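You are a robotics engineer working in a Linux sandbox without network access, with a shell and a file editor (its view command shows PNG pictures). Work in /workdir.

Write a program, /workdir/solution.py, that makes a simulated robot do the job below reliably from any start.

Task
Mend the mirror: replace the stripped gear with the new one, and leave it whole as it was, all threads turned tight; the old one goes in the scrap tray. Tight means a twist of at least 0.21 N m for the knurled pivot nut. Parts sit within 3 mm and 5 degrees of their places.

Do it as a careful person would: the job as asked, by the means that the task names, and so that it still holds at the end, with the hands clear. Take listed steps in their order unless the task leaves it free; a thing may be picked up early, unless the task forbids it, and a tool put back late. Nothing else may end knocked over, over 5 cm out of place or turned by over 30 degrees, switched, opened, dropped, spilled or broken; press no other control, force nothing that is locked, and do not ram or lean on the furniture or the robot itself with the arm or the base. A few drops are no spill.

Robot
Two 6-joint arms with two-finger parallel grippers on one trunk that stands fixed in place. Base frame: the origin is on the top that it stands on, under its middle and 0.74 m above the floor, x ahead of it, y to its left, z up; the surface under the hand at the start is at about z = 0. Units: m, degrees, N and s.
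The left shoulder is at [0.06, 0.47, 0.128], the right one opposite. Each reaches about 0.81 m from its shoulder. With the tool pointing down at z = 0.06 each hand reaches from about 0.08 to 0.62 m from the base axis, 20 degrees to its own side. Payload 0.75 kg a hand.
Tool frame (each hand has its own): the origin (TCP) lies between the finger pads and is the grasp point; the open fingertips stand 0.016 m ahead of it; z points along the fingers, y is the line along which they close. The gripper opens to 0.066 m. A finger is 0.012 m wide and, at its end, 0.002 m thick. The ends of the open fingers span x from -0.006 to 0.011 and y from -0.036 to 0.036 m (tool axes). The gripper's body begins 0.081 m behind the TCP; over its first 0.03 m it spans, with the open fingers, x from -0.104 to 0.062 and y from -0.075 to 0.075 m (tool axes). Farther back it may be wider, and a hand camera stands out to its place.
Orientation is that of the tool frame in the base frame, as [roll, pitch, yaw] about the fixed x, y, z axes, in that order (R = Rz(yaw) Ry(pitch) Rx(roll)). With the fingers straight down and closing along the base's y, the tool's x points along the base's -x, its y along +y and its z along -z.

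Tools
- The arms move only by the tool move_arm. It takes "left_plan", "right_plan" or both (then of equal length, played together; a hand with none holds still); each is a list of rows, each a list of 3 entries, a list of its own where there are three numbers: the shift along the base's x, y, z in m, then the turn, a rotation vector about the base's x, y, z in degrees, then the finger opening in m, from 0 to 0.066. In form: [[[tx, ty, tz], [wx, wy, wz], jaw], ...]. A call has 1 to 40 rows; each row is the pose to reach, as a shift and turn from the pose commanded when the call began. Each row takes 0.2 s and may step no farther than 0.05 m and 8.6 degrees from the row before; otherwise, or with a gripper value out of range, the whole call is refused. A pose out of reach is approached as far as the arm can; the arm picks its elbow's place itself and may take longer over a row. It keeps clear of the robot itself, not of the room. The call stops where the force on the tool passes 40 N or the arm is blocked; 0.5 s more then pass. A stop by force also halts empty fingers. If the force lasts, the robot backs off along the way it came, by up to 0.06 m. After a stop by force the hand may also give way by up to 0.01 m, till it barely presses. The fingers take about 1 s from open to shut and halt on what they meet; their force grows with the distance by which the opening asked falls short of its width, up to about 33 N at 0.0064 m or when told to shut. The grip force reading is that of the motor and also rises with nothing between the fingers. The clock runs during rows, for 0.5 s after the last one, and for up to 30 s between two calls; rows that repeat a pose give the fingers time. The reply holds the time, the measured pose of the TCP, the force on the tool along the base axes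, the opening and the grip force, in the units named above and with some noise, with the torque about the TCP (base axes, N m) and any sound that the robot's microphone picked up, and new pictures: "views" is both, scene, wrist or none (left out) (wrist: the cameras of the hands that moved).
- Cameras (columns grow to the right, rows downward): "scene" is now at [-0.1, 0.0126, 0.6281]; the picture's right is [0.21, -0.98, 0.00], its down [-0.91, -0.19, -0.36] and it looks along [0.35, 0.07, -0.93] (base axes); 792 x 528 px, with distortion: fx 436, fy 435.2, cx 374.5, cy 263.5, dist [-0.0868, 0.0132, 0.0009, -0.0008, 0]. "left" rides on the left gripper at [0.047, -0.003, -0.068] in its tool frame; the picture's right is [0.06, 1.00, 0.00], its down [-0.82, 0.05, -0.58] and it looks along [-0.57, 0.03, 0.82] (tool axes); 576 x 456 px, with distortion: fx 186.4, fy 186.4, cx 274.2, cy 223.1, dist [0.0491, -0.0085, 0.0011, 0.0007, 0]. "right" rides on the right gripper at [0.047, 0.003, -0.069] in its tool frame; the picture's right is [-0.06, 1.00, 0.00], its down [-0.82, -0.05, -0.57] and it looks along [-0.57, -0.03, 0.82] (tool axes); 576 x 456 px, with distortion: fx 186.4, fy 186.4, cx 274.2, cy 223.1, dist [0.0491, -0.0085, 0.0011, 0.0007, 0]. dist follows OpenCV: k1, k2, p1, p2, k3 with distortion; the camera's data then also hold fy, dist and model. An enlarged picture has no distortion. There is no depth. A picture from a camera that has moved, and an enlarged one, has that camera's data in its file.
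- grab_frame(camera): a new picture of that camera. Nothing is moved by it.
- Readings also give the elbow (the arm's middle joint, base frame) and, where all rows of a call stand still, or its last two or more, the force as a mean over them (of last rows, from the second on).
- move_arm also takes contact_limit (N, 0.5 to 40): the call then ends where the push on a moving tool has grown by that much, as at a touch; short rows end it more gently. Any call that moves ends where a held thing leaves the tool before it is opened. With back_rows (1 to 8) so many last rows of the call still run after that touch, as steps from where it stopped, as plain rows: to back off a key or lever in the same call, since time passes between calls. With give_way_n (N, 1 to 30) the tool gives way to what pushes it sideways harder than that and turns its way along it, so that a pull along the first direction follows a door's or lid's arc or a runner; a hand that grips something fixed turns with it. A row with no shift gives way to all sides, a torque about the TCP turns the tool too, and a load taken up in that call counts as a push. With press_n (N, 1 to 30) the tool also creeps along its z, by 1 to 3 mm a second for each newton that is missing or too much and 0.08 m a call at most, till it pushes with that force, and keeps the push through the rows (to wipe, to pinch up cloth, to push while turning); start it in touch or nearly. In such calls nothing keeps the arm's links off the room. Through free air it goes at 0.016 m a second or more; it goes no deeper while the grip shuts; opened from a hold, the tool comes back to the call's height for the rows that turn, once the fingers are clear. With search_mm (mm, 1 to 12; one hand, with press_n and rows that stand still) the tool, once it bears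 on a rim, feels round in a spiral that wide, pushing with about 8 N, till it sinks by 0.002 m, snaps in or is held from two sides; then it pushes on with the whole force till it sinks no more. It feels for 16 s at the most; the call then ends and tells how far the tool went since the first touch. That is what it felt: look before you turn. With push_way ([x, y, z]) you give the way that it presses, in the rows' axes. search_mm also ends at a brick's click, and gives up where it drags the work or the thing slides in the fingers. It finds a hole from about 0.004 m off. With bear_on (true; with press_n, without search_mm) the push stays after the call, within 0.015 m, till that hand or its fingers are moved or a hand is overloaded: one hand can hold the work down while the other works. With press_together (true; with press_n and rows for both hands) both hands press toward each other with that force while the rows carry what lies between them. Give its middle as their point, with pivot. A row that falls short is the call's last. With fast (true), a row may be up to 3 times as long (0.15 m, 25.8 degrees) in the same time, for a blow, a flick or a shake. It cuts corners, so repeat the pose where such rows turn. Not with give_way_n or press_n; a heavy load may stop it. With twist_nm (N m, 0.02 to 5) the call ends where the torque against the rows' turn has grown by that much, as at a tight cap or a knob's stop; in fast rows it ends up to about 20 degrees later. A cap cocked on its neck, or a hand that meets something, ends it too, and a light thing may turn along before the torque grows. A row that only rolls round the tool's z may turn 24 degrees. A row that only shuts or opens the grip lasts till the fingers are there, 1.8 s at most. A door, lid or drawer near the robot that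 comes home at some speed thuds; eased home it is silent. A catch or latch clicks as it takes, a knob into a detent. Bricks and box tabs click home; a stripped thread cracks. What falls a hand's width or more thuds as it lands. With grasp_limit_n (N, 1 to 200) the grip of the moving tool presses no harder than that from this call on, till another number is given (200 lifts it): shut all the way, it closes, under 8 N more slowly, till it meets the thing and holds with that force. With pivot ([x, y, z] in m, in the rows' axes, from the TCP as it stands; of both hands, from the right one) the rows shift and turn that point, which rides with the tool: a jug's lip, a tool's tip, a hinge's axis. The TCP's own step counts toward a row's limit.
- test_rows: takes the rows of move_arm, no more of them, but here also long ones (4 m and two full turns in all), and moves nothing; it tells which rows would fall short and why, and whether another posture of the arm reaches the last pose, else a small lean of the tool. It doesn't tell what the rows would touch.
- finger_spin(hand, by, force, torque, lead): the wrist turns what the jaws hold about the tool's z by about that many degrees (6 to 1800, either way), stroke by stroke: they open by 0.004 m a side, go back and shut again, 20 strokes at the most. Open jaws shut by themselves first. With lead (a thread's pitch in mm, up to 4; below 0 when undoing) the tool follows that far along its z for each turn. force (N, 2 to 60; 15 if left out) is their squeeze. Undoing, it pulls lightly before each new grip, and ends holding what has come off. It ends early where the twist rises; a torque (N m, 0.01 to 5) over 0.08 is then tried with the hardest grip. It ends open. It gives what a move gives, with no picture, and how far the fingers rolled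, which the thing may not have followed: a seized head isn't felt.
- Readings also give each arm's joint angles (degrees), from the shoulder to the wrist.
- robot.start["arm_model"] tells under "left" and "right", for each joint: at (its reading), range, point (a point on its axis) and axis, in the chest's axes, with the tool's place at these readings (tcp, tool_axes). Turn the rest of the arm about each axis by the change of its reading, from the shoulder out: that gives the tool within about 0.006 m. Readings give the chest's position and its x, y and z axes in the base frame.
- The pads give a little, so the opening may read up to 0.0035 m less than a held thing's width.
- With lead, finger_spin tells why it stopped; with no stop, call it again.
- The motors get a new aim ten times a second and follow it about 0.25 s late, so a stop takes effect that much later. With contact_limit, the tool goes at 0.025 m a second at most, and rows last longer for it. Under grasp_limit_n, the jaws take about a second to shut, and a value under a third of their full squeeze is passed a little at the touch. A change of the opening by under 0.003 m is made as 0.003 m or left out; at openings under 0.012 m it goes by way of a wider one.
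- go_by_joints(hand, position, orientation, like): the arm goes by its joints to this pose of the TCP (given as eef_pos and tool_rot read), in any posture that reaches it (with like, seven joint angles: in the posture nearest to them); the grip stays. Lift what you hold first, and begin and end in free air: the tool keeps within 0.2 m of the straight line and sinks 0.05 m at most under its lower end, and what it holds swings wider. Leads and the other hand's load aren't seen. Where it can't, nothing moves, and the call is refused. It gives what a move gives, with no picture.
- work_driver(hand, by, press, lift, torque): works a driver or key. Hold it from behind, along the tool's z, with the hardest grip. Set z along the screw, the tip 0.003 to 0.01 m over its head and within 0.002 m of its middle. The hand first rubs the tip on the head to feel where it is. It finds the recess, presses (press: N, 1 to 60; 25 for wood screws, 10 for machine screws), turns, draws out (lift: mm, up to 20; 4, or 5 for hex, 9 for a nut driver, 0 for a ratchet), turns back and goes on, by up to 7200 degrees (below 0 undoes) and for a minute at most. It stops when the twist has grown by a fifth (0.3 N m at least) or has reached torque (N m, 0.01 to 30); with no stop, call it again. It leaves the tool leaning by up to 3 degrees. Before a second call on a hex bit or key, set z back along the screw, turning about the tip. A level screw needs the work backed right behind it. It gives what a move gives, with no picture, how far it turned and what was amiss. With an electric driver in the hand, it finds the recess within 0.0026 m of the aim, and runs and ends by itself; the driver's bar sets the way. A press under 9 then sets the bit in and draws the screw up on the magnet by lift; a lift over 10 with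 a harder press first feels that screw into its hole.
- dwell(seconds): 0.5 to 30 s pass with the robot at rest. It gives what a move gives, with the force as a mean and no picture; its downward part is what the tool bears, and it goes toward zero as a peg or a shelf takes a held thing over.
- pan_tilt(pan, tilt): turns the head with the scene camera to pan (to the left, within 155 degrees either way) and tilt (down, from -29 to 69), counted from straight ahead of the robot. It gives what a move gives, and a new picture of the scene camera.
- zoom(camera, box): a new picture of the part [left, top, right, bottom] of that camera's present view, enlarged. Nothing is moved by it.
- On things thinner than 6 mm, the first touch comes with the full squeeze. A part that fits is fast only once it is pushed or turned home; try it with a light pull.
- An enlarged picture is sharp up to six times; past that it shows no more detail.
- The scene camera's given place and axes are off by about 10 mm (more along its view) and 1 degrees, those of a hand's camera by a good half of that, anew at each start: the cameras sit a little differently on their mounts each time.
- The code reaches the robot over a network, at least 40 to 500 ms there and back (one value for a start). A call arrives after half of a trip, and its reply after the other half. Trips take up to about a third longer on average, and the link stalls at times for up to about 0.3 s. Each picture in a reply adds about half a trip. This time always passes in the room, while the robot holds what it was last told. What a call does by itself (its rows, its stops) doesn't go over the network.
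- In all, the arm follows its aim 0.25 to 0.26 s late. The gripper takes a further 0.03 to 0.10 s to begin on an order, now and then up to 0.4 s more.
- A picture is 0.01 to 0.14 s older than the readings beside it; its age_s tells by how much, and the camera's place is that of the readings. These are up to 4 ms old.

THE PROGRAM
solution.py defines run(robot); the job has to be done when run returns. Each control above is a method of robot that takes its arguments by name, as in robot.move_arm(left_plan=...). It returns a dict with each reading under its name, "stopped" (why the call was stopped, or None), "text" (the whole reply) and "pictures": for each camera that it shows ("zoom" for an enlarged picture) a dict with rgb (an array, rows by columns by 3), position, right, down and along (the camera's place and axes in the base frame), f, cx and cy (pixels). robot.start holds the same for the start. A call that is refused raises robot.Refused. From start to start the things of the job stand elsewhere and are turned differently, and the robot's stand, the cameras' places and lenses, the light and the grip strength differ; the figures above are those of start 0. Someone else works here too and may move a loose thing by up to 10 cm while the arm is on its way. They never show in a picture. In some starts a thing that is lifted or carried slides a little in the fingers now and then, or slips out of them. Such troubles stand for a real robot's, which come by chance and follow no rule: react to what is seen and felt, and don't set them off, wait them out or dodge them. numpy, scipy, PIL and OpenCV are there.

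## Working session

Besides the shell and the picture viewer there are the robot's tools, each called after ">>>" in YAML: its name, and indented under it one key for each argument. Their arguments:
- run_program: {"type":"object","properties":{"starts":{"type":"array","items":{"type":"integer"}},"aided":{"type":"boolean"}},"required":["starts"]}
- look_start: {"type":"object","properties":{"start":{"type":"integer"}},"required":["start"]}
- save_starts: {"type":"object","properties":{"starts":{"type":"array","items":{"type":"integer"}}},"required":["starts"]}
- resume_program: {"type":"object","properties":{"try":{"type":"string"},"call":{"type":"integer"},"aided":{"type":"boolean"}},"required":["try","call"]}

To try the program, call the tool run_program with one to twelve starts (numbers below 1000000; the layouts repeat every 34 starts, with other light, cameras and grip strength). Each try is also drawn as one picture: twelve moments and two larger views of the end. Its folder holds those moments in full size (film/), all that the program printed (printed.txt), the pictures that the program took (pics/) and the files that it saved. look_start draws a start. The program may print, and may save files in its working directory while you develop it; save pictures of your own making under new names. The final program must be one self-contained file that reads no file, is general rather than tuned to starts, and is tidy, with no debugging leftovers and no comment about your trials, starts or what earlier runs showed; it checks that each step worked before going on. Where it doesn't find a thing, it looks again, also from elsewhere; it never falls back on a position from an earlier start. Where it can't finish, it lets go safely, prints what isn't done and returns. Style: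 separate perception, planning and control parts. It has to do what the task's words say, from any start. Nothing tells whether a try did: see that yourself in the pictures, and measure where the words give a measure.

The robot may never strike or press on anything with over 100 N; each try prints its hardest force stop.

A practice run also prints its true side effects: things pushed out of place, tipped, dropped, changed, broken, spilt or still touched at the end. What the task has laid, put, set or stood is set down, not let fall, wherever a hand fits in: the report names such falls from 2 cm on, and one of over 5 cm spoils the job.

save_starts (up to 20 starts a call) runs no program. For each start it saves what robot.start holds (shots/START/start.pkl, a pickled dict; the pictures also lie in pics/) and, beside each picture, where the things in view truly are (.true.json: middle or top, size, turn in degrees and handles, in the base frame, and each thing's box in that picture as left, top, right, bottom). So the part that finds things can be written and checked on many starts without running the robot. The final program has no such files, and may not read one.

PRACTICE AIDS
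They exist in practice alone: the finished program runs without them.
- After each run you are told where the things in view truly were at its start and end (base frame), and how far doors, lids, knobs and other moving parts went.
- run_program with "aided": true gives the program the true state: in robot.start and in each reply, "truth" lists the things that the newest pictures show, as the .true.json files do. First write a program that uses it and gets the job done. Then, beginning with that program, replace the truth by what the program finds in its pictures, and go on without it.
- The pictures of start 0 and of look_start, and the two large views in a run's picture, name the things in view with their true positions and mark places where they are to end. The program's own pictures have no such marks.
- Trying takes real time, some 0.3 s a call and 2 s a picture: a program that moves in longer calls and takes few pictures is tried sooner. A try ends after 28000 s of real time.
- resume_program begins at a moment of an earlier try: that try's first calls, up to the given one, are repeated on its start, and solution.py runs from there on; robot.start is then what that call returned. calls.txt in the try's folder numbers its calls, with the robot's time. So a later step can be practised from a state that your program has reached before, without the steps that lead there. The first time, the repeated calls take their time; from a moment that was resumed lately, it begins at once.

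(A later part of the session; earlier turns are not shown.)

>>> run_program:
  starts: [20,21,22,23,24,25,26,27,30,31,32,33]
  aided: true

```text
start 20: the program ran to its end; ended at 714 s after 509 calls; force stops 0; side effects: none; picture: runs/038_start20/film.png
truly, at the start (base frame, m): new gear middle [0.315, 0.266, 0.008], turned -85.0 degrees; drive cover middle [0.135, 0.185, 0.101], turned -90.0 degrees; scrap top [0.21, -0.185, 0.004], turned -55.0 degrees; leaflet middle [0.509, 0.2, 0.133], turned -108.0 degrees; scrap tray middle [0.21, -0.185, 0.014], turned -55.0 degrees
truly, at the end (base frame, m): new gear middle [0.135, 0.2, 0.076], turned 54.0 degrees; thrust ring middle [0.135, 0.2, 0.088], turned -91.0 degrees; drive cover middle [0.135, 0.185, 0.101], turned -90.0 degrees; stripped gear middle [0.208, -0.185, 0.012], turned -93.0 degrees; scrap top [0.21, -0.185, 0.004], turned -55.0 degrees; scrap tray middle [0.21, -0.185, 0.014], turned -55.0 degrees; leaflet middle [0.509, 0.2, 0.133], turned -108.0 degrees
take off the drive cover [31] TROUBLE the drive cover slipped from the fingers
FELL drive cover true [0.019 0.001 0.102] size [0.086, 0.056, 0.077] found [ 0.016 -0.     0.102]
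put on the new gear [211] TROUBLE the new gear is not where it was
The mirror is mended, and the stripped gear lies in the scrap tray.

start 21: the program ran to its end; ended at 946 s after 561 calls; force stops 0; side effects: none; picture: runs/038_start21/film.png
truly, at the start (base frame, m): new gear middle [0.142, 0.27, 0.008], turned 93.0 degrees; drive cover middle [0.135, 0.085, 0.101], turned -90.0 degrees; scrap top [0.054, -0.238, 0.004], turned -107.0 degrees; paint tin middle [0.645, 0.62, 0.03], turned -84.0 degrees; leaflet middle [0.43, 0.043, 0.133], turned -81.0 degrees; parts box middle [0.635, -0.43, 0.035], turned -85.0 degrees
truly, at the end (base frame, m): knurled pivot nut middle [0.135, 0.1, 0.124], turned 19.0 degrees; drive cover middle [0.135, 0.085, 0.101], turned -90.0 degrees; stripped gear middle [0.055, -0.249, 0.012], turned -59.0 degrees; scrap top [0.054, -0.238, 0.004], turned -107.0 degrees; scrap tray middle [0.054, -0.238, 0.014], turned -107.0 degrees; parts box middle [0.635, -0.43, 0.035], turned -85.0 degrees
take off the thrust ring [154] TROUBLE the thrust ring slipped from the fingers
FELL thrust ring true [0.006 0.003 0.087] size [0.036, 0.036, 0.01] found post
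put on the pivot nut [350] TROUBLE the pivot nut slipped from the fingers
put on the pivot nut [359] TROUBLE the pivot nut is not where it was
put on the pivot nut [376] TROUBLE the pivot nut slipped from the fingers
The mirror is mended, and the stripped gear lies in the scrap tray.

start 22: the program ran to its end; ended at 707 s after 492 calls; force stops 0; side effects: none; picture: runs/038_start22/film.png
truly, at the start (base frame, m): new gear middle [0.228, 0.228, 0.008], turned 44.0 degrees; drive cover middle [0.135, 0.185, 0.101], turned -90.0 degrees; scrap top [0.24, -0.186, 0.004], turned -78.0 degrees; leaflet middle [0.503, 0.124, 0.133], turned -76.0 degrees; scrap tray middle [0.24, -0.186, 0.014], turned -78.0 degrees
truly, at the end (base frame, m): new gear middle [0.135, 0.2, 0.076], turned 162.0 degrees; drive cover middle [0.135, 0.185, 0.101], turned -90.0 degrees; stripped gear middle [0.24, -0.191, 0.012], turned -110.0 degrees; scrap top [0.24, -0.186, 0.004], turned -78.0 degrees; scrap tray middle [0.24, -0.186, 0.014], turned -78.0 degrees
The mirror is mended, and the stripped gear lies in the scrap tray.

start 23: the program ran to its end; ended at 816 s after 541 calls; force stops 0; side effects: none; picture: runs/038_start23/film.png
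truly, at the start (base frame, m): new gear middle [0.236, 0.065, 0.008], turned 108.0 degrees; drive cover middle [0.135, 0.085, 0.101], turned -90.0 degrees; scrap top [0.213, -0.195, 0.004], turned -69.0 degrees; leaflet middle [0.412, 0.106, 0.133], turned -90.0 degrees; scrap tray middle [0.213, -0.195, 0.014], turned -69.0 degrees; parts box middle [0.635, -0.43, 0.035], turned -85.0 degrees
truly, at the end (base frame, m): new gear middle [0.135, 0.099, 0.076], turned 24.0 degrees; thrust ring middle [0.135, 0.099, 0.088], turned -132.0 degrees; pivot spring middle [0.135, 0.1, 0.105], turned 148.0 degrees; knurled pivot nut middle [0.135, 0.1, 0.124], turned -175.0 degrees; drive cover middle [0.135, 0.085, 0.101], turned -90.0 degrees; stripped gear middle [0.229, -0.198, 0.012], turned -167.0 degrees; scrap top [0.213, -0.195, 0.004], turned -69.0 degrees; scrap tray middle [0.213, -0.195, 0.014], turned -69.0 degrees; leaflet middle [0.412, 0.106, 0.133], turned -90.0 degrees; parts box middle [0.635, -0.43, 0.035], turned -85.0 degrees
put on the new gear [191] TROUBLE the new gear slipped from the fingers
put on the thrust ring [251] TROUBLE the thrust ring is not where it was
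put on the pivot spring [334] TROUBLE the pivot spring slipped from the fingers
The mirror is mended, and the stripped gear lies in the scrap tray.

start 24: the program ran to its end; ended at 834 s after 522 calls; force stops 0; side effects: none; picture: runs/038_start24/film.png
truly, at the start (base frame, m): new gear middle [0.006, -0.153, 0.008], turned 166.0 degrees; drive cover middle [0.165, -0.085, 0.101], turned 90.0 degrees; scrap top [0.25, 0.17, 0.004], turned 80.0 degrees; scrap tray middle [0.25, 0.17, 0.014], turned 80.0 degrees
truly, at the end (base frame, m): drive cover middle [0.165, -0.085, 0.101], turned 90.0 degrees; stripped gear middle [0.273, 0.181, 0.012], turned 43.0 degrees; scrap top [0.25, 0.17, 0.004], turned 80.0 degrees; scrap tray middle [0.25, 0.17, 0.014], turned 80.0 degrees
take off the pivot nut [101] TROUBLE the pivot nut slipped from the fingers
FELL pivot nut true [ 0.003 -0.001  0.133] size [0.032, 0.032, 0.014] found post
take off the thrust ring [157] TROUBLE the thrust ring slipped from the fingers
FELL thrust ring true [ 0.003 -0.     0.087] size [0.036, 0.036, 0.01] found post
put on the new gear [220] TROUBLE the new gear slipped from the fingers
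put on the thrust ring [276] TROUBLE the thrust ring is not where it was
The mirror is mended, and the stripped gear lies in the scrap tray.

start 25: the program ran to its end; ended at 781 s after 520 calls; force stops 0; side effects: none; picture: runs/038_start25/film.png
truly, at the start (base frame, m): new gear middle [0.23, -0.104, 0.008], turned 128.0 degrees; drive cover middle [0.115, -0.185, 0.101], turned 90.0 degrees; scrap top [0.17, 0.202, 0.004], turned 126.0 degrees; scrap tray middle [0.17, 0.202, 0.014], turned 126.0 degrees
truly, at the end (base frame, m): drive cover middle [0.115, -0.185, 0.101], turned 90.0 degrees; stripped gear middle [0.171, 0.201, 0.012], turned -112.0 degrees; scrap top [0.17, 0.202, 0.004], turned 126.0 degrees; scrap tray middle [0.17, 0.202, 0.014], turned 126.0 degrees
put on the new gear [194] TROUBLE the new gear sits askew in the fingers
put on the new gear [197] TROUBLE the new gear slipped from the fingers
put on the pivot nut [342] TROUBLE the pivot nut slipped from the fingers
The mirror is mended, and the stripped gear lies in the scrap tray.

start 26: the program ran to its end; ended at 726 s after 562 calls; force stops 0; side effects: none; picture: runs/038_start26/film.png
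truly, at the start (base frame, m): new gear middle [0.006, 0.111, 0.008], turned 0.0 degrees; drive cover middle [0.135, 0.085, 0.101], turned -90.0 degrees; scrap top [0.137, -0.23, 0.004], turned -52.0 degrees; leaflet middle [0.397, -0.011, 0.133], turned -110.0 degrees; scrap tray middle [0.137, -0.23, 0.014], turned -52.0 degrees; parts box middle [0.635, -0.43, 0.035], turned -85.0 degrees
truly, at the end (base frame, m): drive cover middle [0.135, 0.085, 0.101], turned -90.0 degrees; stripped gear middle [0.13, -0.25, 0.012], turned -141.0 degrees; scrap top [0.137, -0.23, 0.004], turned -52.0 degrees; scrap tray middle [0.137, -0.23, 0.014], turned -52.0 degrees; parts box middle [0.635, -0.43, 0.035], turned -85.0 degrees
take off the pivot nut [101] TROUBLE the pivot nut slipped from the fingers
FELL pivot nut true [ 0.008 -0.004  0.133] size [0.032, 0.032, 0.014] found post
take off the stripped gear [182] TROUBLE the stripped gear slipped from the fingers
FELL stripped gear true [ 0.008 -0.005  0.075] size [0.04, 0.04, 0.015] found post
The mirror is mended, and the stripped gear lies in the scrap tray.

start 27: the program ran to its end; ended at 293 s after 171 calls; force stops 0; side effects: none; picture: runs/038_start27/film.png
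truly, at the start (base frame, m): new gear middle [0.225, 0.225, 0.008], turned -85.0 degrees; drive cover middle [0.135, 0.185, 0.101], turned -90.0 degrees; scrap top [0.173, -0.156, 0.004], turned -66.0 degrees; leaflet middle [0.403, 0.212, 0.133], turned -79.0 degrees
truly, at the end (base frame, m): new gear middle [0.225, 0.225, 0.008], turned -85.0 degrees; thrust ring middle [0.135, 0.2, 0.088], turned -90.0 degrees; pivot spring middle [0.135, 0.2, 0.105], turned -90.0 degrees; knurled pivot nut middle [-0.009, 0.166, 0.016], turned -1.0 degrees; drive cover middle [-0.042, 0.221, 0.039], turned -103.0 degrees; stripped gear middle [0.135, 0.2, 0.076], turned -90.0 degrees; scrap top [0.173, -0.156, 0.004], turned -66.0 degrees; leaflet middle [0.403, 0.212, 0.133], turned -79.0 degrees; scrap tray middle [0.173, -0.156, 0.014], turned -66.0 degrees
take off the pivot nut [106] TROUBLE the pivot nut slipped from the fingers
FELL pivot nut true [ 0.038 -0.146  0.015] size [0.032, 0.032, 0.014] found [ 0.025 -0.018  0.028]
take off the pivot nut [114] TROUBLE no hand can get at the pivot nut
take off the pivot nut [123] TROUBLE no hand can get at the pivot nut
take off the pivot nut [132] TROUBLE no hand can get at the pivot nut
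take off the pivot nut [141] TROUBLE no hand can get at the pivot nut
take off the pivot nut [150] TROUBLE no hand can get at the pivot nut
take off the pivot nut [159] TROUBLE no hand can get at the pivot nut
take off the pivot nut [168] TROUBLE no hand can get at the pivot nut
Stopped: no hand can get at the pivot nut. Not done: take off the pivot nut; take off the pivot spring; take off the thrust ring; take off the stripped gear; put on the new gear; put on the thrust ring; put on the pivot spring; put on the pivot nut; put on the drive cover; lay the stripped gear in the scrap tray; clear the hands.

start 30: the program ran to its end; ended at 708 s after 534 calls; force stops 0; side effects: none; picture: runs/038_start30/film.png
truly, at the start (base frame, m): new gear middle [0.145, -0.33, 0.008], turned 97.0 degrees; drive cover middle [0.115, -0.135, 0.101], turned 90.0 degrees; scrap top [0.182, 0.24, 0.004], turned 111.0 degrees; scrap tray middle [0.182, 0.24, 0.014], turned 111.0 degrees
truly, at the end (base frame, m): drive cover middle [0.115, -0.135, 0.101], turned 90.0 degrees; stripped gear middle [0.179, 0.237, 0.012], turned 55.0 degrees; scrap top [0.182, 0.24, 0.004], turned 111.0 degrees; scrap tray middle [0.182, 0.24, 0.014], turned 111.0 degrees
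put on the pivot nut [318] TROUBLE the pivot nut slipped from the fingers
put on the drive cover [448] TROUBLE the drive cover sits askew in the fingers
The mirror is mended, and the stripped gear lies in the scrap tray.

start 31: the program ran to its end; ended at 875 s after 550 calls; force stops 0; side effects: none; picture: runs/038_start31/film.png
truly, at the start (base frame, m): new gear middle [0.22, 0.241, 0.008], turned 173.0 degrees; drive cover middle [0.135, 0.185, 0.101], turned -90.0 degrees; scrap top [0.125, -0.157, 0.004], turned -101.0 degrees; leaflet middle [0.416, 0.163, 0.133], turned -73.0 degrees
truly, at the end (base frame, m): new gear middle [0.135, 0.2, 0.076], turned -79.0 degrees; thrust ring middle [0.135, 0.2, 0.088], turned -135.0 degrees; knurled pivot nut middle [0.135, 0.2, 0.124], turned 26.0 degrees; drive cover middle [0.135, 0.185, 0.101], turned -90.0 degrees; stripped gear middle [0.124, -0.169, 0.012], turned 10.0 degrees; scrap top [0.125, -0.157, 0.004], turned -101.0 degrees; leaflet middle [0.416, 0.163, 0.133], turned -73.0 degrees; scrap tray middle [0.125, -0.157, 0.014], turned -101.0 degrees
put on the thrust ring [281] TROUBLE the thrust ring is not where it was
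lay the stripped gear in the scrap tray [514] TROUBLE the stripped gear slipped from the fingers
FELL stripped gear true [0.206 0.141 0.007] size [0.04, 0.04, 0.015] found [0.207 0.141 0.007]
The mirror is mended, and the stripped gear lies in the scrap tray.

start 32: the program ran to its end; ended at 987 s after 571 calls; force stops 0; side effects: none; picture: runs/038_start32/film.png
truly, at the start (base frame, m): new gear middle [0.22, 0.371, 0.008], turned 16.0 degrees; drive cover middle [0.135, 0.185, 0.101], turned -90.0 degrees; scrap top [0.083, -0.19, 0.004], turned -116.0 degrees; leaflet middle [0.477, 0.092, 0.133], turned -71.0 degrees
truly, at the end (base frame, m): new gear middle [0.135, 0.2, 0.076], turned -96.0 degrees; thrust ring middle [0.135, 0.2, 0.088], turned -75.0 degrees; pivot spring middle [0.135, 0.201, 0.105], turned 24.0 degrees; knurled pivot nut middle [0.135, 0.2, 0.124], turned -69.0 degrees; drive cover middle [0.135, 0.185, 0.101], turned -90.0 degrees; stripped gear middle [0.085, -0.193, 0.012], turned 13.0 degrees; scrap top [0.083, -0.19, 0.004], turned -116.0 degrees; scrap tray middle [0.083, -0.19, 0.014], turned -116.0 degrees
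take off the drive cover [33] TROUBLE the drive cover slipped from the fingers
FELL drive cover true [0.014 0.001 0.102] size [0.086, 0.056, 0.077] found [0.015 0.001 0.102]
take off the pivot nut [122] TROUBLE the pivot nut slipped from the fingers
FELL pivot nut true [-0.003  0.001  0.132] size [0.032, 0.032, 0.014] found post
put on the pivot spring [322] TROUBLE the pivot spring slipped from the fingers
put on the pivot nut [399] TROUBLE the pivot nut slipped from the fingers
The mirror is mended, and the stripped gear lies in the scrap tray.

start 33: the program ran to its end; ended at 751 s after 536 calls; force stops 0; side effects: none; picture: runs/038_start33/film.png
truly, at the start (base frame, m): new gear middle [0.172, -0.311, 0.008], turned 76.0 degrees; drive cover middle [0.165, 0.015, 0.101], turned 90.0 degrees; scrap top [0.3, 0.326, 0.004], turned 100.0 degrees; scrap tray middle [0.3, 0.326, 0.014], turned 100.0 degrees
truly, at the end (base frame, m): drive cover middle [0.165, 0.015, 0.101], turned 90.0 degrees; stripped gear middle [0.299, 0.324, 0.012], turned 132.0 degrees; scrap top [0.3, 0.326, 0.004], turned 100.0 degrees; scrap tray middle [0.3, 0.326, 0.014], turned 100.0 degrees
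The mirror is mended, and the stripped gear lies in the scrap tray.
```

```bash
cd /workdir && wc -l src/*.py && cat build.sh
```

```text
   320 src/a_base.py
   158 src/b_things.py
   241 src/c1_edges.py
   254 src/c2_models.py
   160 src/c3_scene.py
    62 src/d1_paths.py
   352 src/d2_plans.py
   202 src/e1_arm.py
   199 src/e2_hand.py
   164 src/f1_lookout.py
   169 src/f2_porter.py
   204 src/f3_fitter.py
   139 src/g_repair.py
  2624 total
#!/bin/sh
# usage: build.sh [extra dev files...]  -> solution.py ; without arguments the development notes are stripped
if [ $# -eq 0 ]; then cat src/*.py | grep -vE '^\s*(note|mark)\(' > solution.py; else cat src/*.py "$@" > solution.py; fi
```

```bash
cd /workdir && cat src/a_base.py src/b_things.py
```

```text
"""Replace the stripped gear in a door mirror's fold drive.

The drive is a stack on a post (gear, thrust ring, spring, knurled nut) under a cover.
The arm on the post's side takes the stack apart and builds it up again with the new
gear; the old gear goes to the scrap tray, by way of the other arm where that is needed.

Parts of this file: geometry, the things, perception, planning, control, the job.
Units are metres, radians and newtons. Poses are 4 x 4 matrices.
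"""
from contextlib import suppress
from copy import copy
from dataclasses import dataclass
from functools import cached_property, partial
from itertools import product

import cv2
import numpy as np
from scipy import ndimage
from scipy.optimize import least_squares
from scipy.spatial import Delaunay
from scipy.spatial.transform import Rotation


class Trouble(Exception):
    """A step could not be done."""


# ======================================================================================
# Geometry
# ======================================================================================

DEG = np.pi / 180
UP = np.array([0.0, 0.0, 1.0])


def turn(vector):
    """Rotation matrix of a rotation vector."""
    return cv2.Rodrigues(np.array(vector, float))[0]


def turn_vector(matrix):
    return Rotation.from_matrix(matrix).as_rotvec()


def about_z(angle):
    c, s = np.cos(angle), np.sin(angle)
    return np.array([[c, -s, 0], [s, c, 0], [0, 0, 1]])


def about_y(angle):
    c, s = np.cos(angle), np.sin(angle)
    return np.array([[c, 0, s], [0, 1, 0], [-s, 0, c]])


def pose(position=(0, 0, 0), axes=None):
    result = np.eye(4)
    result[:3, 3] = position
    if axes is not None:
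        result[:3, :3] = axes
    return result


def inverse(frame):
    return pose(-frame[:3, :3].T @ frame[:3, 3], frame[:3, :3].T)


def place(frame, points):
    """Points given in a frame, seen from outside it."""
    return np.asarray(points, float) @ frame[:3, :3].T + frame[:3, 3]


def shifted(frame, shift):
    return pose(shift) @ frame


def raised(frame, height):
    return shifted(frame, height * UP)


def nudged(frame, step):
    """The frame turned about its origin by step[:3] and shifted by step[3:]."""
    return pose(frame[:3, 3] + step[3:], turn(step[:3]) @ frame[:3, :3])


def spun(frame, angle, pivot):
    """The frame turned about the vertical through one of its own points."""
    middle = place(frame, pivot)
    return upright(middle, angle) @ shifted(frame, -middle)


def difference(frame, other):
    """The step that nudges the other frame onto this one."""
    return np.r_[turn_vector(frame[:3, :3] @ other[:3, :3].T), frame[:3, 3] - other[:3, 3]]


def upright(position, heading=0.0):
    return pose(position, about_z(heading))


def hanging(position, heading):
    """Tool pose with the fingers straight down and the tool's x along the heading."""
    return pose(position, about_z(heading) @ np.diag([1.0, -1.0, -1.0]))


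def heading_of(frame):
    return np.arctan2(frame[1, 0], frame[0, 0])


def levelled(frame):
    """The frame stood upright on the table."""
    return upright(frame[:3, 3] * [1, 1, 0], heading_of(frame))


def tilt_of(frame):
    """Angle between the frame's z axis and the vertical, up or down."""
    return np.arccos(min(1.0, abs(frame[2, 2])))


def is_upright(frame):
    return frame[2, 2] > 0.7


def plumb_axis(frame):
    """Which of the frame's axes is nearest to the vertical, and whether it points up (1) or down (-1)."""
    axis = int(np.argmax(abs(frame[2, :3])))
    return axis, np.sign(frame[2, axis])


def squared(frame):
    """The frame's axes, turned the least that makes one of them vertical."""
    axis, side = plumb_axis(frame)
    nearest = side * frame[:3, axis]
    return turn(unit(np.cross(nearest, UP)) * np.arccos(min(1.0, nearest[2]))) @ frame[:3, :3]


def unit(vectors):
    return vectors / np.maximum(np.linalg.norm(vectors, axis=-1, keepdims=True), 1e-12)


def length(vector):
    return float(np.linalg.norm(vector))


def grid(*axes):
    return np.stack(np.meshgrid(*axes, indexing="ij"), -1).reshape(-1, len(axes))


def rounded(points, radius):
    """Points on a ball round each of these points."""
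    return (np.asarray(points)[:, None] + radius * unit(grid(*[[-1.0, 0.0, 1.0]] * 3))).reshape(-1, 3)


class Kinematics:
    """One arm's chain: base, shoulder, elbow, forearm roll, wrist pitch, tool roll."""

    UPPER_ARM, FOREARM, HAND, CRANK = 0.3059, 0.300, 0.1997, 11.25 * DEG
    LOW = np.array([-170, -100, 20, -170, 12, -170]) * DEG
    HIGH = np.array([170, 68, 172, 170, 123, 170]) * DEG

    def __init__(self, side):
        self.shoulder = np.array([0.06, 0.47 * side, 0.128])

    def links(self, joints):
        """The elbow, the wrist and the tool's pose at these joint angles."""
        base = about_z(joints[0])
        forearm = base @ about_y(joints[1] + joints[2])
        axes = forearm @ about_z(joints[3]) @ about_y(joints[4]) @ about_z(joints[5])
        elbow = self.shoulder + self.UPPER_ARM * (base @ about_y(joints[1] + self.CRANK))[:, 2]
        wrist = elbow + self.FOREARM * forearm[:, 2]
        return elbow, wrist, pose(wrist + self.HAND * axes[:, 2], axes)

    def tool(self, joints):
        return self.links(joints)[2]

    def joints(self, tool):
        """Joint angles for a tool pose, elbow up; the arm is stretched if it is too far."""
        upper, fore = self.UPPER_ARM, self.FOREARM
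        wrist = tool[:3, 3] - self.HAND * tool[:3, 2] - self.shoulder
        bend = np.arccos(np.clip((wrist @ wrist - upper**2 - fore**2) / (2 * upper * fore), -1, 1))
        lean = (np.arctan2(np.hypot(*wrist[:2]), wrist[2])
                - np.arctan2(fore * np.sin(bend), upper + fore * np.cos(bend)))
        base = np.arctan2(wrist[1], wrist[0])
        rest = (about_z(base) @ about_y(lean + bend)).T @ tool[:3, :3]
        return np.array([base, lean - self.CRANK, bend + self.CRANK,
                         np.arctan2(rest[1, 2], rest[0, 2]), np.arccos(np.clip(rest[2, 2], -1, 1)),
                         np.arctan2(rest[2, 1], -rest[2, 0])])

    def allows(self, joints):
        return bool(np.all(joints > self.LOW) and np.all(joints < self.HIGH))


class Solid:
    """A box, or an upright cylinder, about the origin of its frame."""

    def __init__(self, frame, half, round_=False, bevel=0.0):
        self.frame, self.half, self.round, self.bevel = frame, np.array(half, float), round_, bevel

    @classmethod
    def box(cls, low, high, bevel=0.0):
        low, high = np.array(low, float), np.array(high, float)
        return cls(pose((low + high) / 2), (high - low) / 2, bevel=bevel)

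    @classmethod
    def drum(cls, x, y, radius, bottom, top):
        return cls(pose([x, y, (bottom + top) / 2]), [radius, radius, (top - bottom) / 2], True)

    def moved(self, frame):
        return Solid(frame @ self.frame, self.half, self.round, self.bevel)

    def grown(self, margin):
        return Solid(self.frame, self.half + margin, self.round, self.bevel)

    @property
    def top(self):
        return self.frame[2, 3] + abs(self.frame[2, :3]) @ self.half

    @cached_property
    def core(self):
        """Points whose convex hull, grown by the bevel, is the solid."""
        if self.round:
            ends = [circle(self.half[0], height, 16)[:, :3] for height in (-self.half[2], self.half[2])]
            return place(self.frame, np.vstack(ends))
        return place(self.frame, grid(*np.c_[self.bevel - self.half, self.half - self.bevel]))

    @property
    def corners(self):
        """Points whose convex hull is the solid."""
        return rounded(self.core, self.bevel) if self.bevel else self.core

    def edge_points(self, spacing):
        """Points along the edges of a box."""
        points = grid(*(np.linspace(-half, half, 2 + int(2 * half / spacing)) for half in self.half))
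        return place(self.frame, points[np.isclose(abs(points), self.half).sum(1) >= 2])

    def distance(self, points):
        """Distance of each point from the surface, below zero inside."""
        x, y, z = np.tensordot(self.frame[:3, :3], points - self.frame[:3, 3], (0, -1))
        if self.round:
            over = [np.sqrt(x * x + y * y) - self.half[0], abs(z) - self.half[2]]
        else:
            over = [abs(along) - (half - self.bevel) for along, half in zip((x, y, z), self.half)]
        outside = np.sqrt(sum(np.maximum(along, 0) ** 2 for along in over))
        return outside + np.minimum(np.max(over, 0), 0) - self.bevel

    def hides(self, eye, points, slack=0.0012):
        """Whether the solid stands between the eye and each point."""
        start = place(inverse(self.frame), eye)
        way = (points - eye) @ self.frame[:3, :3]
        way = np.where(abs(way) < 1e-9, 1e-9, way)
        near, far = (-self.half - start) / way, (self.half - start) / way
        enter, leave = np.minimum(near, far).max(1), np.maximum(near, far).min(1)
        if self.round:
            a, b = (way[:, :2] ** 2).sum(1), way[:, :2] @ start[:2]
            root = np.sqrt(np.maximum(b * b - a * (start[:2] @ start[:2] - self.half[0] ** 2), 0))
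            enter, leave = np.maximum(enter, (-b - root) / a), np.minimum(leave, (-b + root) / a)
        return (enter < np.minimum(leave, 1 - slack / np.linalg.norm(way, axis=1))) & (leave > 0)


# An outline is an array with one row per edge sample: the point, the edge's direction
# and a shade. Seen along the edge from the camera's side, shade 1 means darker on the
# left, -1 darker on the right, and 0 that it may be either.

def segment(start, end, count, shade=0):
    start, end = np.array(start, float), np.array(end, float)
    share = (np.arange(count)[:, None] + 0.5) / count
    return np.c_[start + share * (end - start), np.tile(unit(end - start), (count, 1)),
                 np.full(count, shade)]


def circle(radius, height, count, shade=0, middle=(0.0, 0.0)):
    angle = np.arange(count) * 2 * np.pi / count
    cos, sin, flat = np.cos(angle), np.sin(angle), np.zeros(count)
    return np.c_[middle[0] + radius * cos, middle[1] + radius * sin, flat + height,
                 -sin, cos, flat, flat + shade]


def polygon(corners, spacing, shade=0, trim=0.0):
    """The sides of a closed polygon, leaving out a length at each corner."""
    corners = np.array(corners, float)
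    sides = []
    for start, end in zip(corners, np.roll(corners, -1, 0)):
        cut = trim * unit(end - start)
        count = max(1, round((length(end - start) - 2 * trim) / spacing))
        sides.append(segment(start + cut, end - cut, count, shade))
    return np.vstack(sides)


def rectangle(x0, x1, half_y, height, spacing, shade=0, trim=0.0):
    corners = [(x0, -half_y, height), (x1, -half_y, height), (x1, half_y, height), (x0, half_y, height)]
    return polygon(corners, spacing, shade, trim)


def moved_outline(frame, outline):
    return np.c_[place(frame, outline[:, :3]), outline[:, 3:6] @ frame[:3, :3].T, outline[:, 6]]


def box_outline(box, eye, spacing, shade=1, creases=False):
    """The silhouette of a box with rounded edges, and its creases if they are wanted."""
    viewer, core, edges = place(inverse(box.frame), eye), box.half - box.bevel, []
    for along, first, second in ((0, 1, 2), (1, 2, 0), (2, 0, 1)):
        for signs in ((1, 1), (1, -1), (-1, 1), (-1, -1)):
            corner, run = np.zeros(3), np.zeros(3)
            corner[[first, second]], run[along] = core[[first, second]] * signs, core[along]
            facing = viewer[[first, second]] * signs > box.half[[first, second]]
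            count = max(1, round(2 * core[along] / spacing))
            if facing[0] != facing[1]:
                outward = unit(np.cross(run, viewer - corner))
                if outward @ corner < 0:
                    outward, run = -outward, -run
                corner = corner + box.bevel * outward
                edges.append(segment(corner - run, corner + run, count, shade))
            elif facing[0] and creases:
                edges.append(segment(corner - run, corner + run, max(1, count // 2)))
    return moved_outline(box.frame, np.vstack(edges))


def unhidden(outline, eye, solids):
    hidden = np.any([solid.hides(eye, outline[:, :3]) for solid in solids], 0)
    return outline[~hidden]


# ======================================================================================
# The things
# ======================================================================================

# The fingers, in the tool frame. They taper toward their tips, which touch first.
WIDE_OPEN = 0.066
TIP_AHEAD, TIP_NEAR, TIP_FAR, TIP_THICKNESS = 0.016, 0.0087, -0.0011, 0.0019
FINGER_BACK = np.array([-0.362, 0.1016, -1.0])
FINGER_RIDGE = np.array([0.2024, 0.44, -1.0])


def finger_corners(gap, depth):
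    """Corners of the cross-section of the finger on the +y side, this far behind its tip."""
    far, inner = TIP_FAR + depth * FINGER_BACK[0], gap / 2 + depth * FINGER_BACK[1]
    near, outer = TIP_NEAR + depth * FINGER_RIDGE[0], gap / 2 + TIP_THICKNESS + depth * FINGER_RIDGE[1]
    return np.array([[x, y, TIP_AHEAD - depth] for x in (far, near) for y in (inner, outer)])


# The gripper's body, the bracket across it, and the camera.
HAND_BODY = (Solid.box([-0.036, -0.076, -0.14], [0.036, 0.076, -0.081]),
             Solid.box([-0.106, -0.034, -0.14], [0.068, 0.034, -0.081]),
             Solid.box([0.035, -0.024, -0.081], [0.066, 0.024, -0.056]))
HAND_EDGES = np.vstack([block.edge_points(0.016) for block in HAND_BODY])


def hand_points(*gaps):
    """Points on the hand's body, and on its fingers at these openings."""
    sections = [finger_corners(gap, depth) * [1, side, 1]
                for gap, side, depth in product(gaps, (-1, 1), np.arange(0, 0.09, 0.008))]
    return np.vstack([*sections, HAND_EDGES[HAND_EDGES[:, 2] > -0.135]])


ARM_RADIUS = 0.042
ROBOT_BODY = (Solid.drum(0.0, 0.0, 0.054, 0.0, 0.05), Solid.drum(0.0, 0.0, 0.040, 0.0, 0.11),
              Solid.drum(-0.005, 0.0, 0.032, 0.0, 0.5), Solid.drum(-0.005, 0.0, 0.032, 0.5, 0.7),
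              *(Solid.drum(0.06, y, radius, 0.0, top)
                for y in (-0.47, 0.47) for radius, top in ((0.108, 0.022), (0.088, 0.06), (0.066, 0.17))),
              *(Solid.box([-0.14, y - 0.06, 0.0], [0.0, y + 0.06, 0.11]) for y in (-0.47, 0.47)))

# The scrap tray. Its frame lies on the table under its middle, x along its length.
TRAY = Solid.box([-0.065, -0.050, 0.0], [0.065, 0.050, 0.028])
TRAY_FLOOR = 0.004
TRAY_BOTTOM = Solid.box([-0.065, -0.050, 0.0], [0.065, 0.050, TRAY_FLOOR])
TRAY_WALLS = (*(Solid.box([x - 0.002, -0.050, 0.0], [x + 0.002, 0.050, 0.028]) for x in (-0.063, 0.063)),
              *(Solid.box([-0.065, y - 0.002, 0.0], [0.065, y + 0.002, 0.028]) for y in (-0.048, 0.048)))

# The board with the repair leaflet. Its frame lies under the middle of its front edge, x toward its back.
BOARD_LEAN = 28 * DEG
BOARD = (Solid.box([-0.008, -0.22, 0.0], [0.04, 0.22, 0.305]).moved(pose(axes=about_y(BOARD_LEAN))),
         Solid.box([0.07, -0.22, 0.0], [0.20, 0.22, 0.14]))

# The mirror on its plate. Its frame lies on the table under the post, x toward the mirror's head.
PLATE = Solid.box([-0.110, -0.062, 0.0], [0.1003, 0.062, 0.011])
BRACKET = Solid.box([-0.096, -0.058, 0.011], [-0.084, 0.058, 0.078])
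SAIL = Solid.box([-0.084, -0.050, 0.011], [-0.064, 0.055, 0.080])
STALK = Solid.box([-0.070, -0.032, 0.011], [0.060, 0.032, 0.052])
CARRIER = Solid.box([-0.031, -0.0291, 0.052], [0.085, 0.0291, 0.0594])
RIM = Solid.box([-0.0247, -0.0246, 0.0594], [0.0535, 0.0246, 0.0668])
MOTOR = Solid.drum(0.0413, 0.0, 0.010, 0.06, 0.096)
HEAD = Solid.box([0.070, -0.038, 0.048], [0.275, 0.040, 0.170], bevel=0.02)
BOLTS = grid([-0.050, 0.085], [-0.049, 0.049], [0.015])
POST_TOP, POST_RADIUS, SHANK_TOP, SHANK_RADIUS = 0.1316, 0.0053, 0.111, 0.008
SHANK = Solid.drum(0.0, 0.0, SHANK_RADIUS, 0.06, SHANK_TOP)
THREAD = Solid.drum(0.0, 0.0, POST_RADIUS - 0.0003, 0.06, POST_TOP)
MIRROR_BODY = (PLATE, BRACKET, SAIL, STALK, CARRIER, RIM, MOTOR, HEAD, SHANK, THREAD)


@dataclass(frozen=True, eq=False)
class Part:
    """A part of the drive. Its frame lies in the middle of its underside, z up.

    radius is half of its width in the grip, seat its height when mounted, and grip_height
    where the fingertips take it. likeness is the share of its outline that shows as edges
    in a good picture; rims are the circles at its top, as radius and depth.
    """
    name: str
    radius: float
    height: float
    seat: float
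    grip_height: float
    likeness: float
    rims: tuple = ()
    teeth: int = 0

    @property
    def body(self):
        if self is COVER:
            return Solid.box([-0.043, -0.028, 0.0], [0.043, 0.028, self.height], bevel=0.0045)
        return Solid.drum(0.0, 0.0, self.radius, 0.0, self.height)

    @property
    def points(self):
        """Points round its top and bottom edges."""
        if self is COVER:
            return grid(np.linspace(-0.043, 0.043, 5), [-0.028, 0.028], [0.0, self.height / 2, self.height])
        return np.vstack([circle(self.radius, height, 12)[:, :3] for height in (0.0, self.height)])

    @property
    def middle(self):
        return self.height / 2 * UP

    @property
    def phases(self):
        """The turns at which its outline has to be tried."""
        return np.arange(4) * np.pi / 2 / self.teeth if self.teeth else [0.0]

    @property
    def opening(self):
        """How far the fingers open to pass it."""
        return min(WIDE_OPEN, 2 * self.radius + 0.018)

    @property
    def parting(self):
        """How far the fingers open to let go of it."""
        return min(WIDE_OPEN, 2 * self.radius + 0.009)

    @property
    def flip(self):
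        """Its pose when it is turned over where it stands; all but the cover are the same either way up."""
        return pose(self.height * UP, np.diag([1.0, -1.0, -1.0]))

    @property
    def stances(self):
        """The axes with which it can rest, from upright to the farthest from that; flat parts fall flat."""
        if self is COVER:
            return [*(about_y(angle * DEG) for angle in (0, 90, -90, 180)), turn([np.pi / 2, 0, 0])]
        return [np.eye(3), about_y(np.pi / 2)] if self.height > 0.8 * self.radius else [np.eye(3)]

    @property
    def mounted(self):
        """Its pose in the mirror's frame."""
        return pose([0.016 if self is COVER else 0.0, 0.0, self.seat])

    def heights(self, frame):
        """How high its lowest and its highest point are at a pose."""
        heights = place(frame, self.points)[:, 2]
        return heights.min(), heights.max()

    def resting(self, spot, axes):
        """Its pose when it rests on a spot with these axes."""
        frame = pose(spot - axes @ self.middle, axes)
        return raised(frame, spot[2] - self.heights(frame)[0])

    def is_pinched(self, grip):
        """Whether, at this pose in the tool's frame, it is held by a wall rather than across its width."""
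        return self is COVER and abs(grip[1, 0]) > 0.7


OLD_GEAR = Part("stripped gear", 0.020, 0.015, 0.068, 0.005, 0.80, ((0.0091, 0.0),), 24)
NEW_GEAR = Part("new gear", 0.020, 0.015, 0.068, 0.005, 0.92, ((0.0091, 0.0),), 24)
RING = Part("thrust ring", 0.018, 0.010, 0.083, 0.003, 0.85,
            ((0.018, 0.0007), (0.0173, 0.0), (0.0095, 0.0), (0.0082, 0.001)))
SPRING = Part("pivot spring", 0.014, 0.024, 0.093, 0.011, 0.88, ((0.0138, 0.0015), (0.0108, 0.0015)))
NUT = Part("pivot nut", 0.016, 0.014, 0.1168, 0.003, 0.85,
           ((0.016, 0.0005), (0.0155, 0.0), (0.0072, 0.0), (0.0063, 0.0009)))
COVER = Part("drive cover", 0.028, 0.078, 0.0622, 0.050, 0.98)
COVER_WALL = 0.003
```

```bash
cd /workdir && cat src/c3_scene.py
```

```text
# ---- The bench as a whole ------------------------------------------------------------

WORK_AREA = grid(np.arange(-0.12, 0.481, 0.02), np.arange(-0.44, 0.441, 0.02), [0.0])


class Colours:
    """Masks of a wide view's pixels, told apart by how their colour differs from the table's."""

    def __init__(self, shot):
        logs = np.log(cv2.GaussianBlur(shot.rgb.astype(np.float32), (0, 0), 1.0) + 8)
        pixels = shot.project(WORK_AREA[abs(WORK_AREA[:, 0] - 0.11) < 0.18])
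        pixels = pixels[shot.shows(pixels)]
        samples = logs[shot.cells(pixels)] if len(pixels) > 30 else logs.reshape(-1, 3)
        samples = samples[samples.sum(1) >= np.median(samples.sum(1))]
        red, green, blue = np.moveaxis(logs - np.median(samples, 0), 2, 0)
        warmth, light = red - blue, (red + green + blue) / 3
        self.warmth = warmth
        shadowed = cv2.morphologyEx(light, cv2.MORPH_BLACKHAT, np.ones((9, 9))) > 0.22
        self.table = (warmth > -0.11) & (warmth < 0.25) & (light > -0.75) & ~shadowed
        self.print = (cv2.dilate(((warmth < -0.11) & (light > -0.35)).astype(np.uint8), np.ones((5, 5))) > 0) & shadowed
        self.blue = (red - green < -0.3) & (blue > green)
        self.red = red - green > 0.7
        self.gold = (warmth > 0.45) & (green - blue > 1.2 * (red - green))
        self.green = (green - red > 0.3) & (green - blue > 0.05)


def blobs(shot, mask, height):
    """The patches of a mask near the work area, largest first, each as its area and its points on a level."""
    labels, _ = ndimage.label(mask & shot.free)
    found = []
    for index, box in enumerate(ndimage.find_objects(labels), 1):
        rows, columns = np.nonzero(labels[box] == index)
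        if len(rows) >= 6:
            pixels = np.c_[columns + box[1].start, rows + box[0].start]
            points = shot.on_level(pixels[::1 + len(rows) // 500], height)
            way = points.mean(0) - shot.eye
            area = len(rows) * (way @ shot.frame[:3, 2]) ** 3 / abs(way[2]) / shot.focal.prod()
            if np.all(abs(points.mean(0) - WORK_AREA.mean(0)) < [0.40, 0.62, 1.0]):
                found.append((float(area), points))
    return sorted(found, key=lambda blob: -blob[0])


def best_match(shot, places, headings, probes):
    """Of many poses on the table, the one at which sets of a thing's points best lie on their masks.

    probes gives, for a pose, the pairs of points and mask. Returns the share that match, and the pose.
    """
    best = (0.0, None)
    for heading in headings:
        shares = []
        for points, mask in probes(upright(places.mean(0), heading)):
            pixels = shot.project(places[:, None] + points @ about_z(heading).T)
            shown = shot.shows(pixels)
            shares.append((mask[shot.cells(pixels)] & shown).sum(1) / (shown.sum(1) + 2))
        shares = np.mean(shares, 0)
        if shares.max() > best[0]:
            best = (float(shares.max()), upright(places[shares.argmax()], heading))
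    return best


def spot_mirror(shot, mounted):
    """The mirror's pose in a wide view, found by way of its blue head; None if it does not show."""
    fits = []
    for area, points in blobs(shot, Colours(shot).blue, 0.14)[:2]:
        long_way = np.linalg.svd(points - points.mean(0), full_matrices=False)[2][0]
        for way in (long_way, -long_way) if area > 0.002 else ():
            guess = upright(points.mean(0) * [1, 1, 0] - 0.17 * way, np.arctan2(way[1], way[0]))
            fits.append(find_mirror(shot, guess, mounted))
    best = max(fits, key=lambda fit: fit.support, default=None)
    note("spot mirror", [round(f.support, 2) for f in fits])
    return best.frame if best and best.support > 0.45 else None


def spot_tray(shot, mirror):
    """The red tray's pose, or None. The mirror's head is left out, since it reflects the tray."""
    red, shot = Colours(shot).red, shot.without([HEAD.moved(mirror)])

    def probes(frame):
        eye = place(inverse(frame), shot.eye)
        return [(box_outline(Solid(TRAY.frame, TRAY.half + [margin, margin, 0]), eye, 0.007)[:, :3], mask)
                for margin, mask in ((-0.014, red), (-0.006, red), (0.004, ~red), (0.012, ~red))]

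    patches = [points for area, points in blobs(shot, red, 0.02) if area > 0.001]
    if not patches:
        return None
    across = np.arange(-0.056, 0.057, 0.008)
    _, frame = best_match(shot, patches[0].mean(0) * [1, 1, 0] + grid(across, across, [0.0]),
                          np.arange(0, 180, 10) * DEG, probes)
    share, frame = best_match(shot, frame[:3, 3] + grid(across, across, [0.0]) / 4,
                              heading_of(frame) + np.arange(-9, 10, 3) * DEG, probes)
    note("spot tray", share)
    return frame if share > 0.75 else None


def board_outline(eye):
    """The edges of the leaflet and the lines between its panels."""
    across = [segment([0, -0.21, z], [0, 0.21, z], count) for z, count in ((0.0, 60), (0.142, 30))]
    upward = [segment([0, y, 0], [0, y, 0.25], 40 if abs(y) > 0.2 else 15) for y in (-0.21, -0.103, 0, 0.103, 0.21)]
    return moved_outline(pose(axes=about_y(BOARD_LEAN)), np.vstack(across + upward))


def spot_board(shot, mirror):
    """The pose of the leaflet's board beside the mirror, or None: a printed sheet with table round its foot."""
    colours, shot = Colours(shot), shot.without([*ROBOT_BODY, HEAD.moved(mirror)], 0.005)
    sheet = (cv2.dilate(colours.print.astype(np.uint8), np.ones((35, 35))) > 0) & ~colours.table
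    across, heights = np.linspace(-0.2, 0.2, 9), [0.01, 0.05, 0.1, 0.15]
    inside = grid([0.0], across, heights) @ about_y(-BOARD_LEAN)
    outside = np.vstack([grid([0.0], [-0.225, 0.225], heights) @ about_y(-BOARD_LEAN), grid([-0.015], across, [0.0])])
    matches = []
    for side in (-1, 1):
        places = place(mirror, grid(np.arange(-0.35, 0.351, 0.01), side * np.arange(0.08, 0.5, 0.01), [0.0]))
        matches.append(best_match(shot, places, heading_of(mirror) + side * np.arange(60, 121, 4) * DEG,
                                  lambda frame: [(inside, sheet), (outside, colours.table)]))
    share, frame = max(matches, key=lambda match: match[0])
    note("spot board", [round(m[0], 2) for m in matches])
    if share < 0.65:
        return None
    guesses = [frame @ upright([0, 0, 0], angle) for angle in np.arange(-14, 15, 2) * DEG]
    fit = search_outline(shot, board_outline, guesses, (0.07, 0.0), [0.02, 0.02, 0.05, 0.02, 0.02, 0.003], 2.0)[0]
    note("board", fit, frame)
    return levelled(fit.frame)


def spot_table_edge(shot, mirror, solids):
    """The table's edge beside the mirror, as a frame with x outward, or None: the line where its warm colour ends."""
    warmth, shot = Colours(shot).warmth, shot.without(solids, 0.005)
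    outward, along = np.arange(0.08, 0.4, 0.004), np.arange(-0.5, 0.5, 0.01)
    steepest, edge = 0.035, None
    for side, angle in product((-90, 90), range(-6, 7)):
        frame = mirror @ upright([0.08, 0, 0], (side + angle) * DEG)
        pixels = shot.project(place(frame, grid(outward, along, [0.0]))).reshape(len(outward), len(along), 2)
        seen = np.ma.array(warmth[shot.cells(pixels)], mask=~shot.shows(pixels))
        drops = seen[:-4] - seen[4:]
        drops = np.ma.median(drops, 1).filled(0.0) * (drops.count(1) > 25)
        if drops.max() > steepest:
            steepest, edge = drops.max(), frame @ pose([outward[drops.argmax() + 2], 0, 0])
    note("edge", float(steepest))
    return edge


def spot_bare_table(shot, solids):
    """For each place of the work area: 1 if it is bare table, -1 if something unknown shows there, 0 if hidden."""
    table = cv2.morphologyEx(Colours(shot).table.astype(np.uint8), cv2.MORPH_CLOSE, np.ones((3, 3))) > 0
    around = np.vstack([circle(radius, 0.0, 14)[:, :3] for radius in (0.008, 0.020, 0.032)])
    pixels = shot.project(WORK_AREA[:, None] + around)
    shown = shot.without(solids, 0.012).shows(pixels)
    return np.where((shown & ~table[shot.cells(pixels)]).any(1), -1, shown.all(1))


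def spot_likely_places(shot, part, solids):
    """Places, likeliest first, where a wide view shows something like a part apart from the known solids."""
    colours = Colours(shot)
    strange = cv2.morphologyEx((~colours.table).astype(np.uint8), cv2.MORPH_CLOSE, np.ones((7, 7))) > 0
    mask = {NEW_GEAR: colours.gold, SPRING: colours.green}.get(part, strange)
    size = 4 * part.body.half[0] * part.body.half[1]
    found = [(abs(np.log(area / size)) + np.ptp(points, axis=0).max() / np.sqrt(area), points.mean(0))
             for area, points in blobs(shot.without(solids, 0.004), mask, part.height / 2) if 0.08 < area / size < 4]
    return [middle * [1, 1, 0] for _, middle in sorted(found, key=lambda blob: blob[0])]
```

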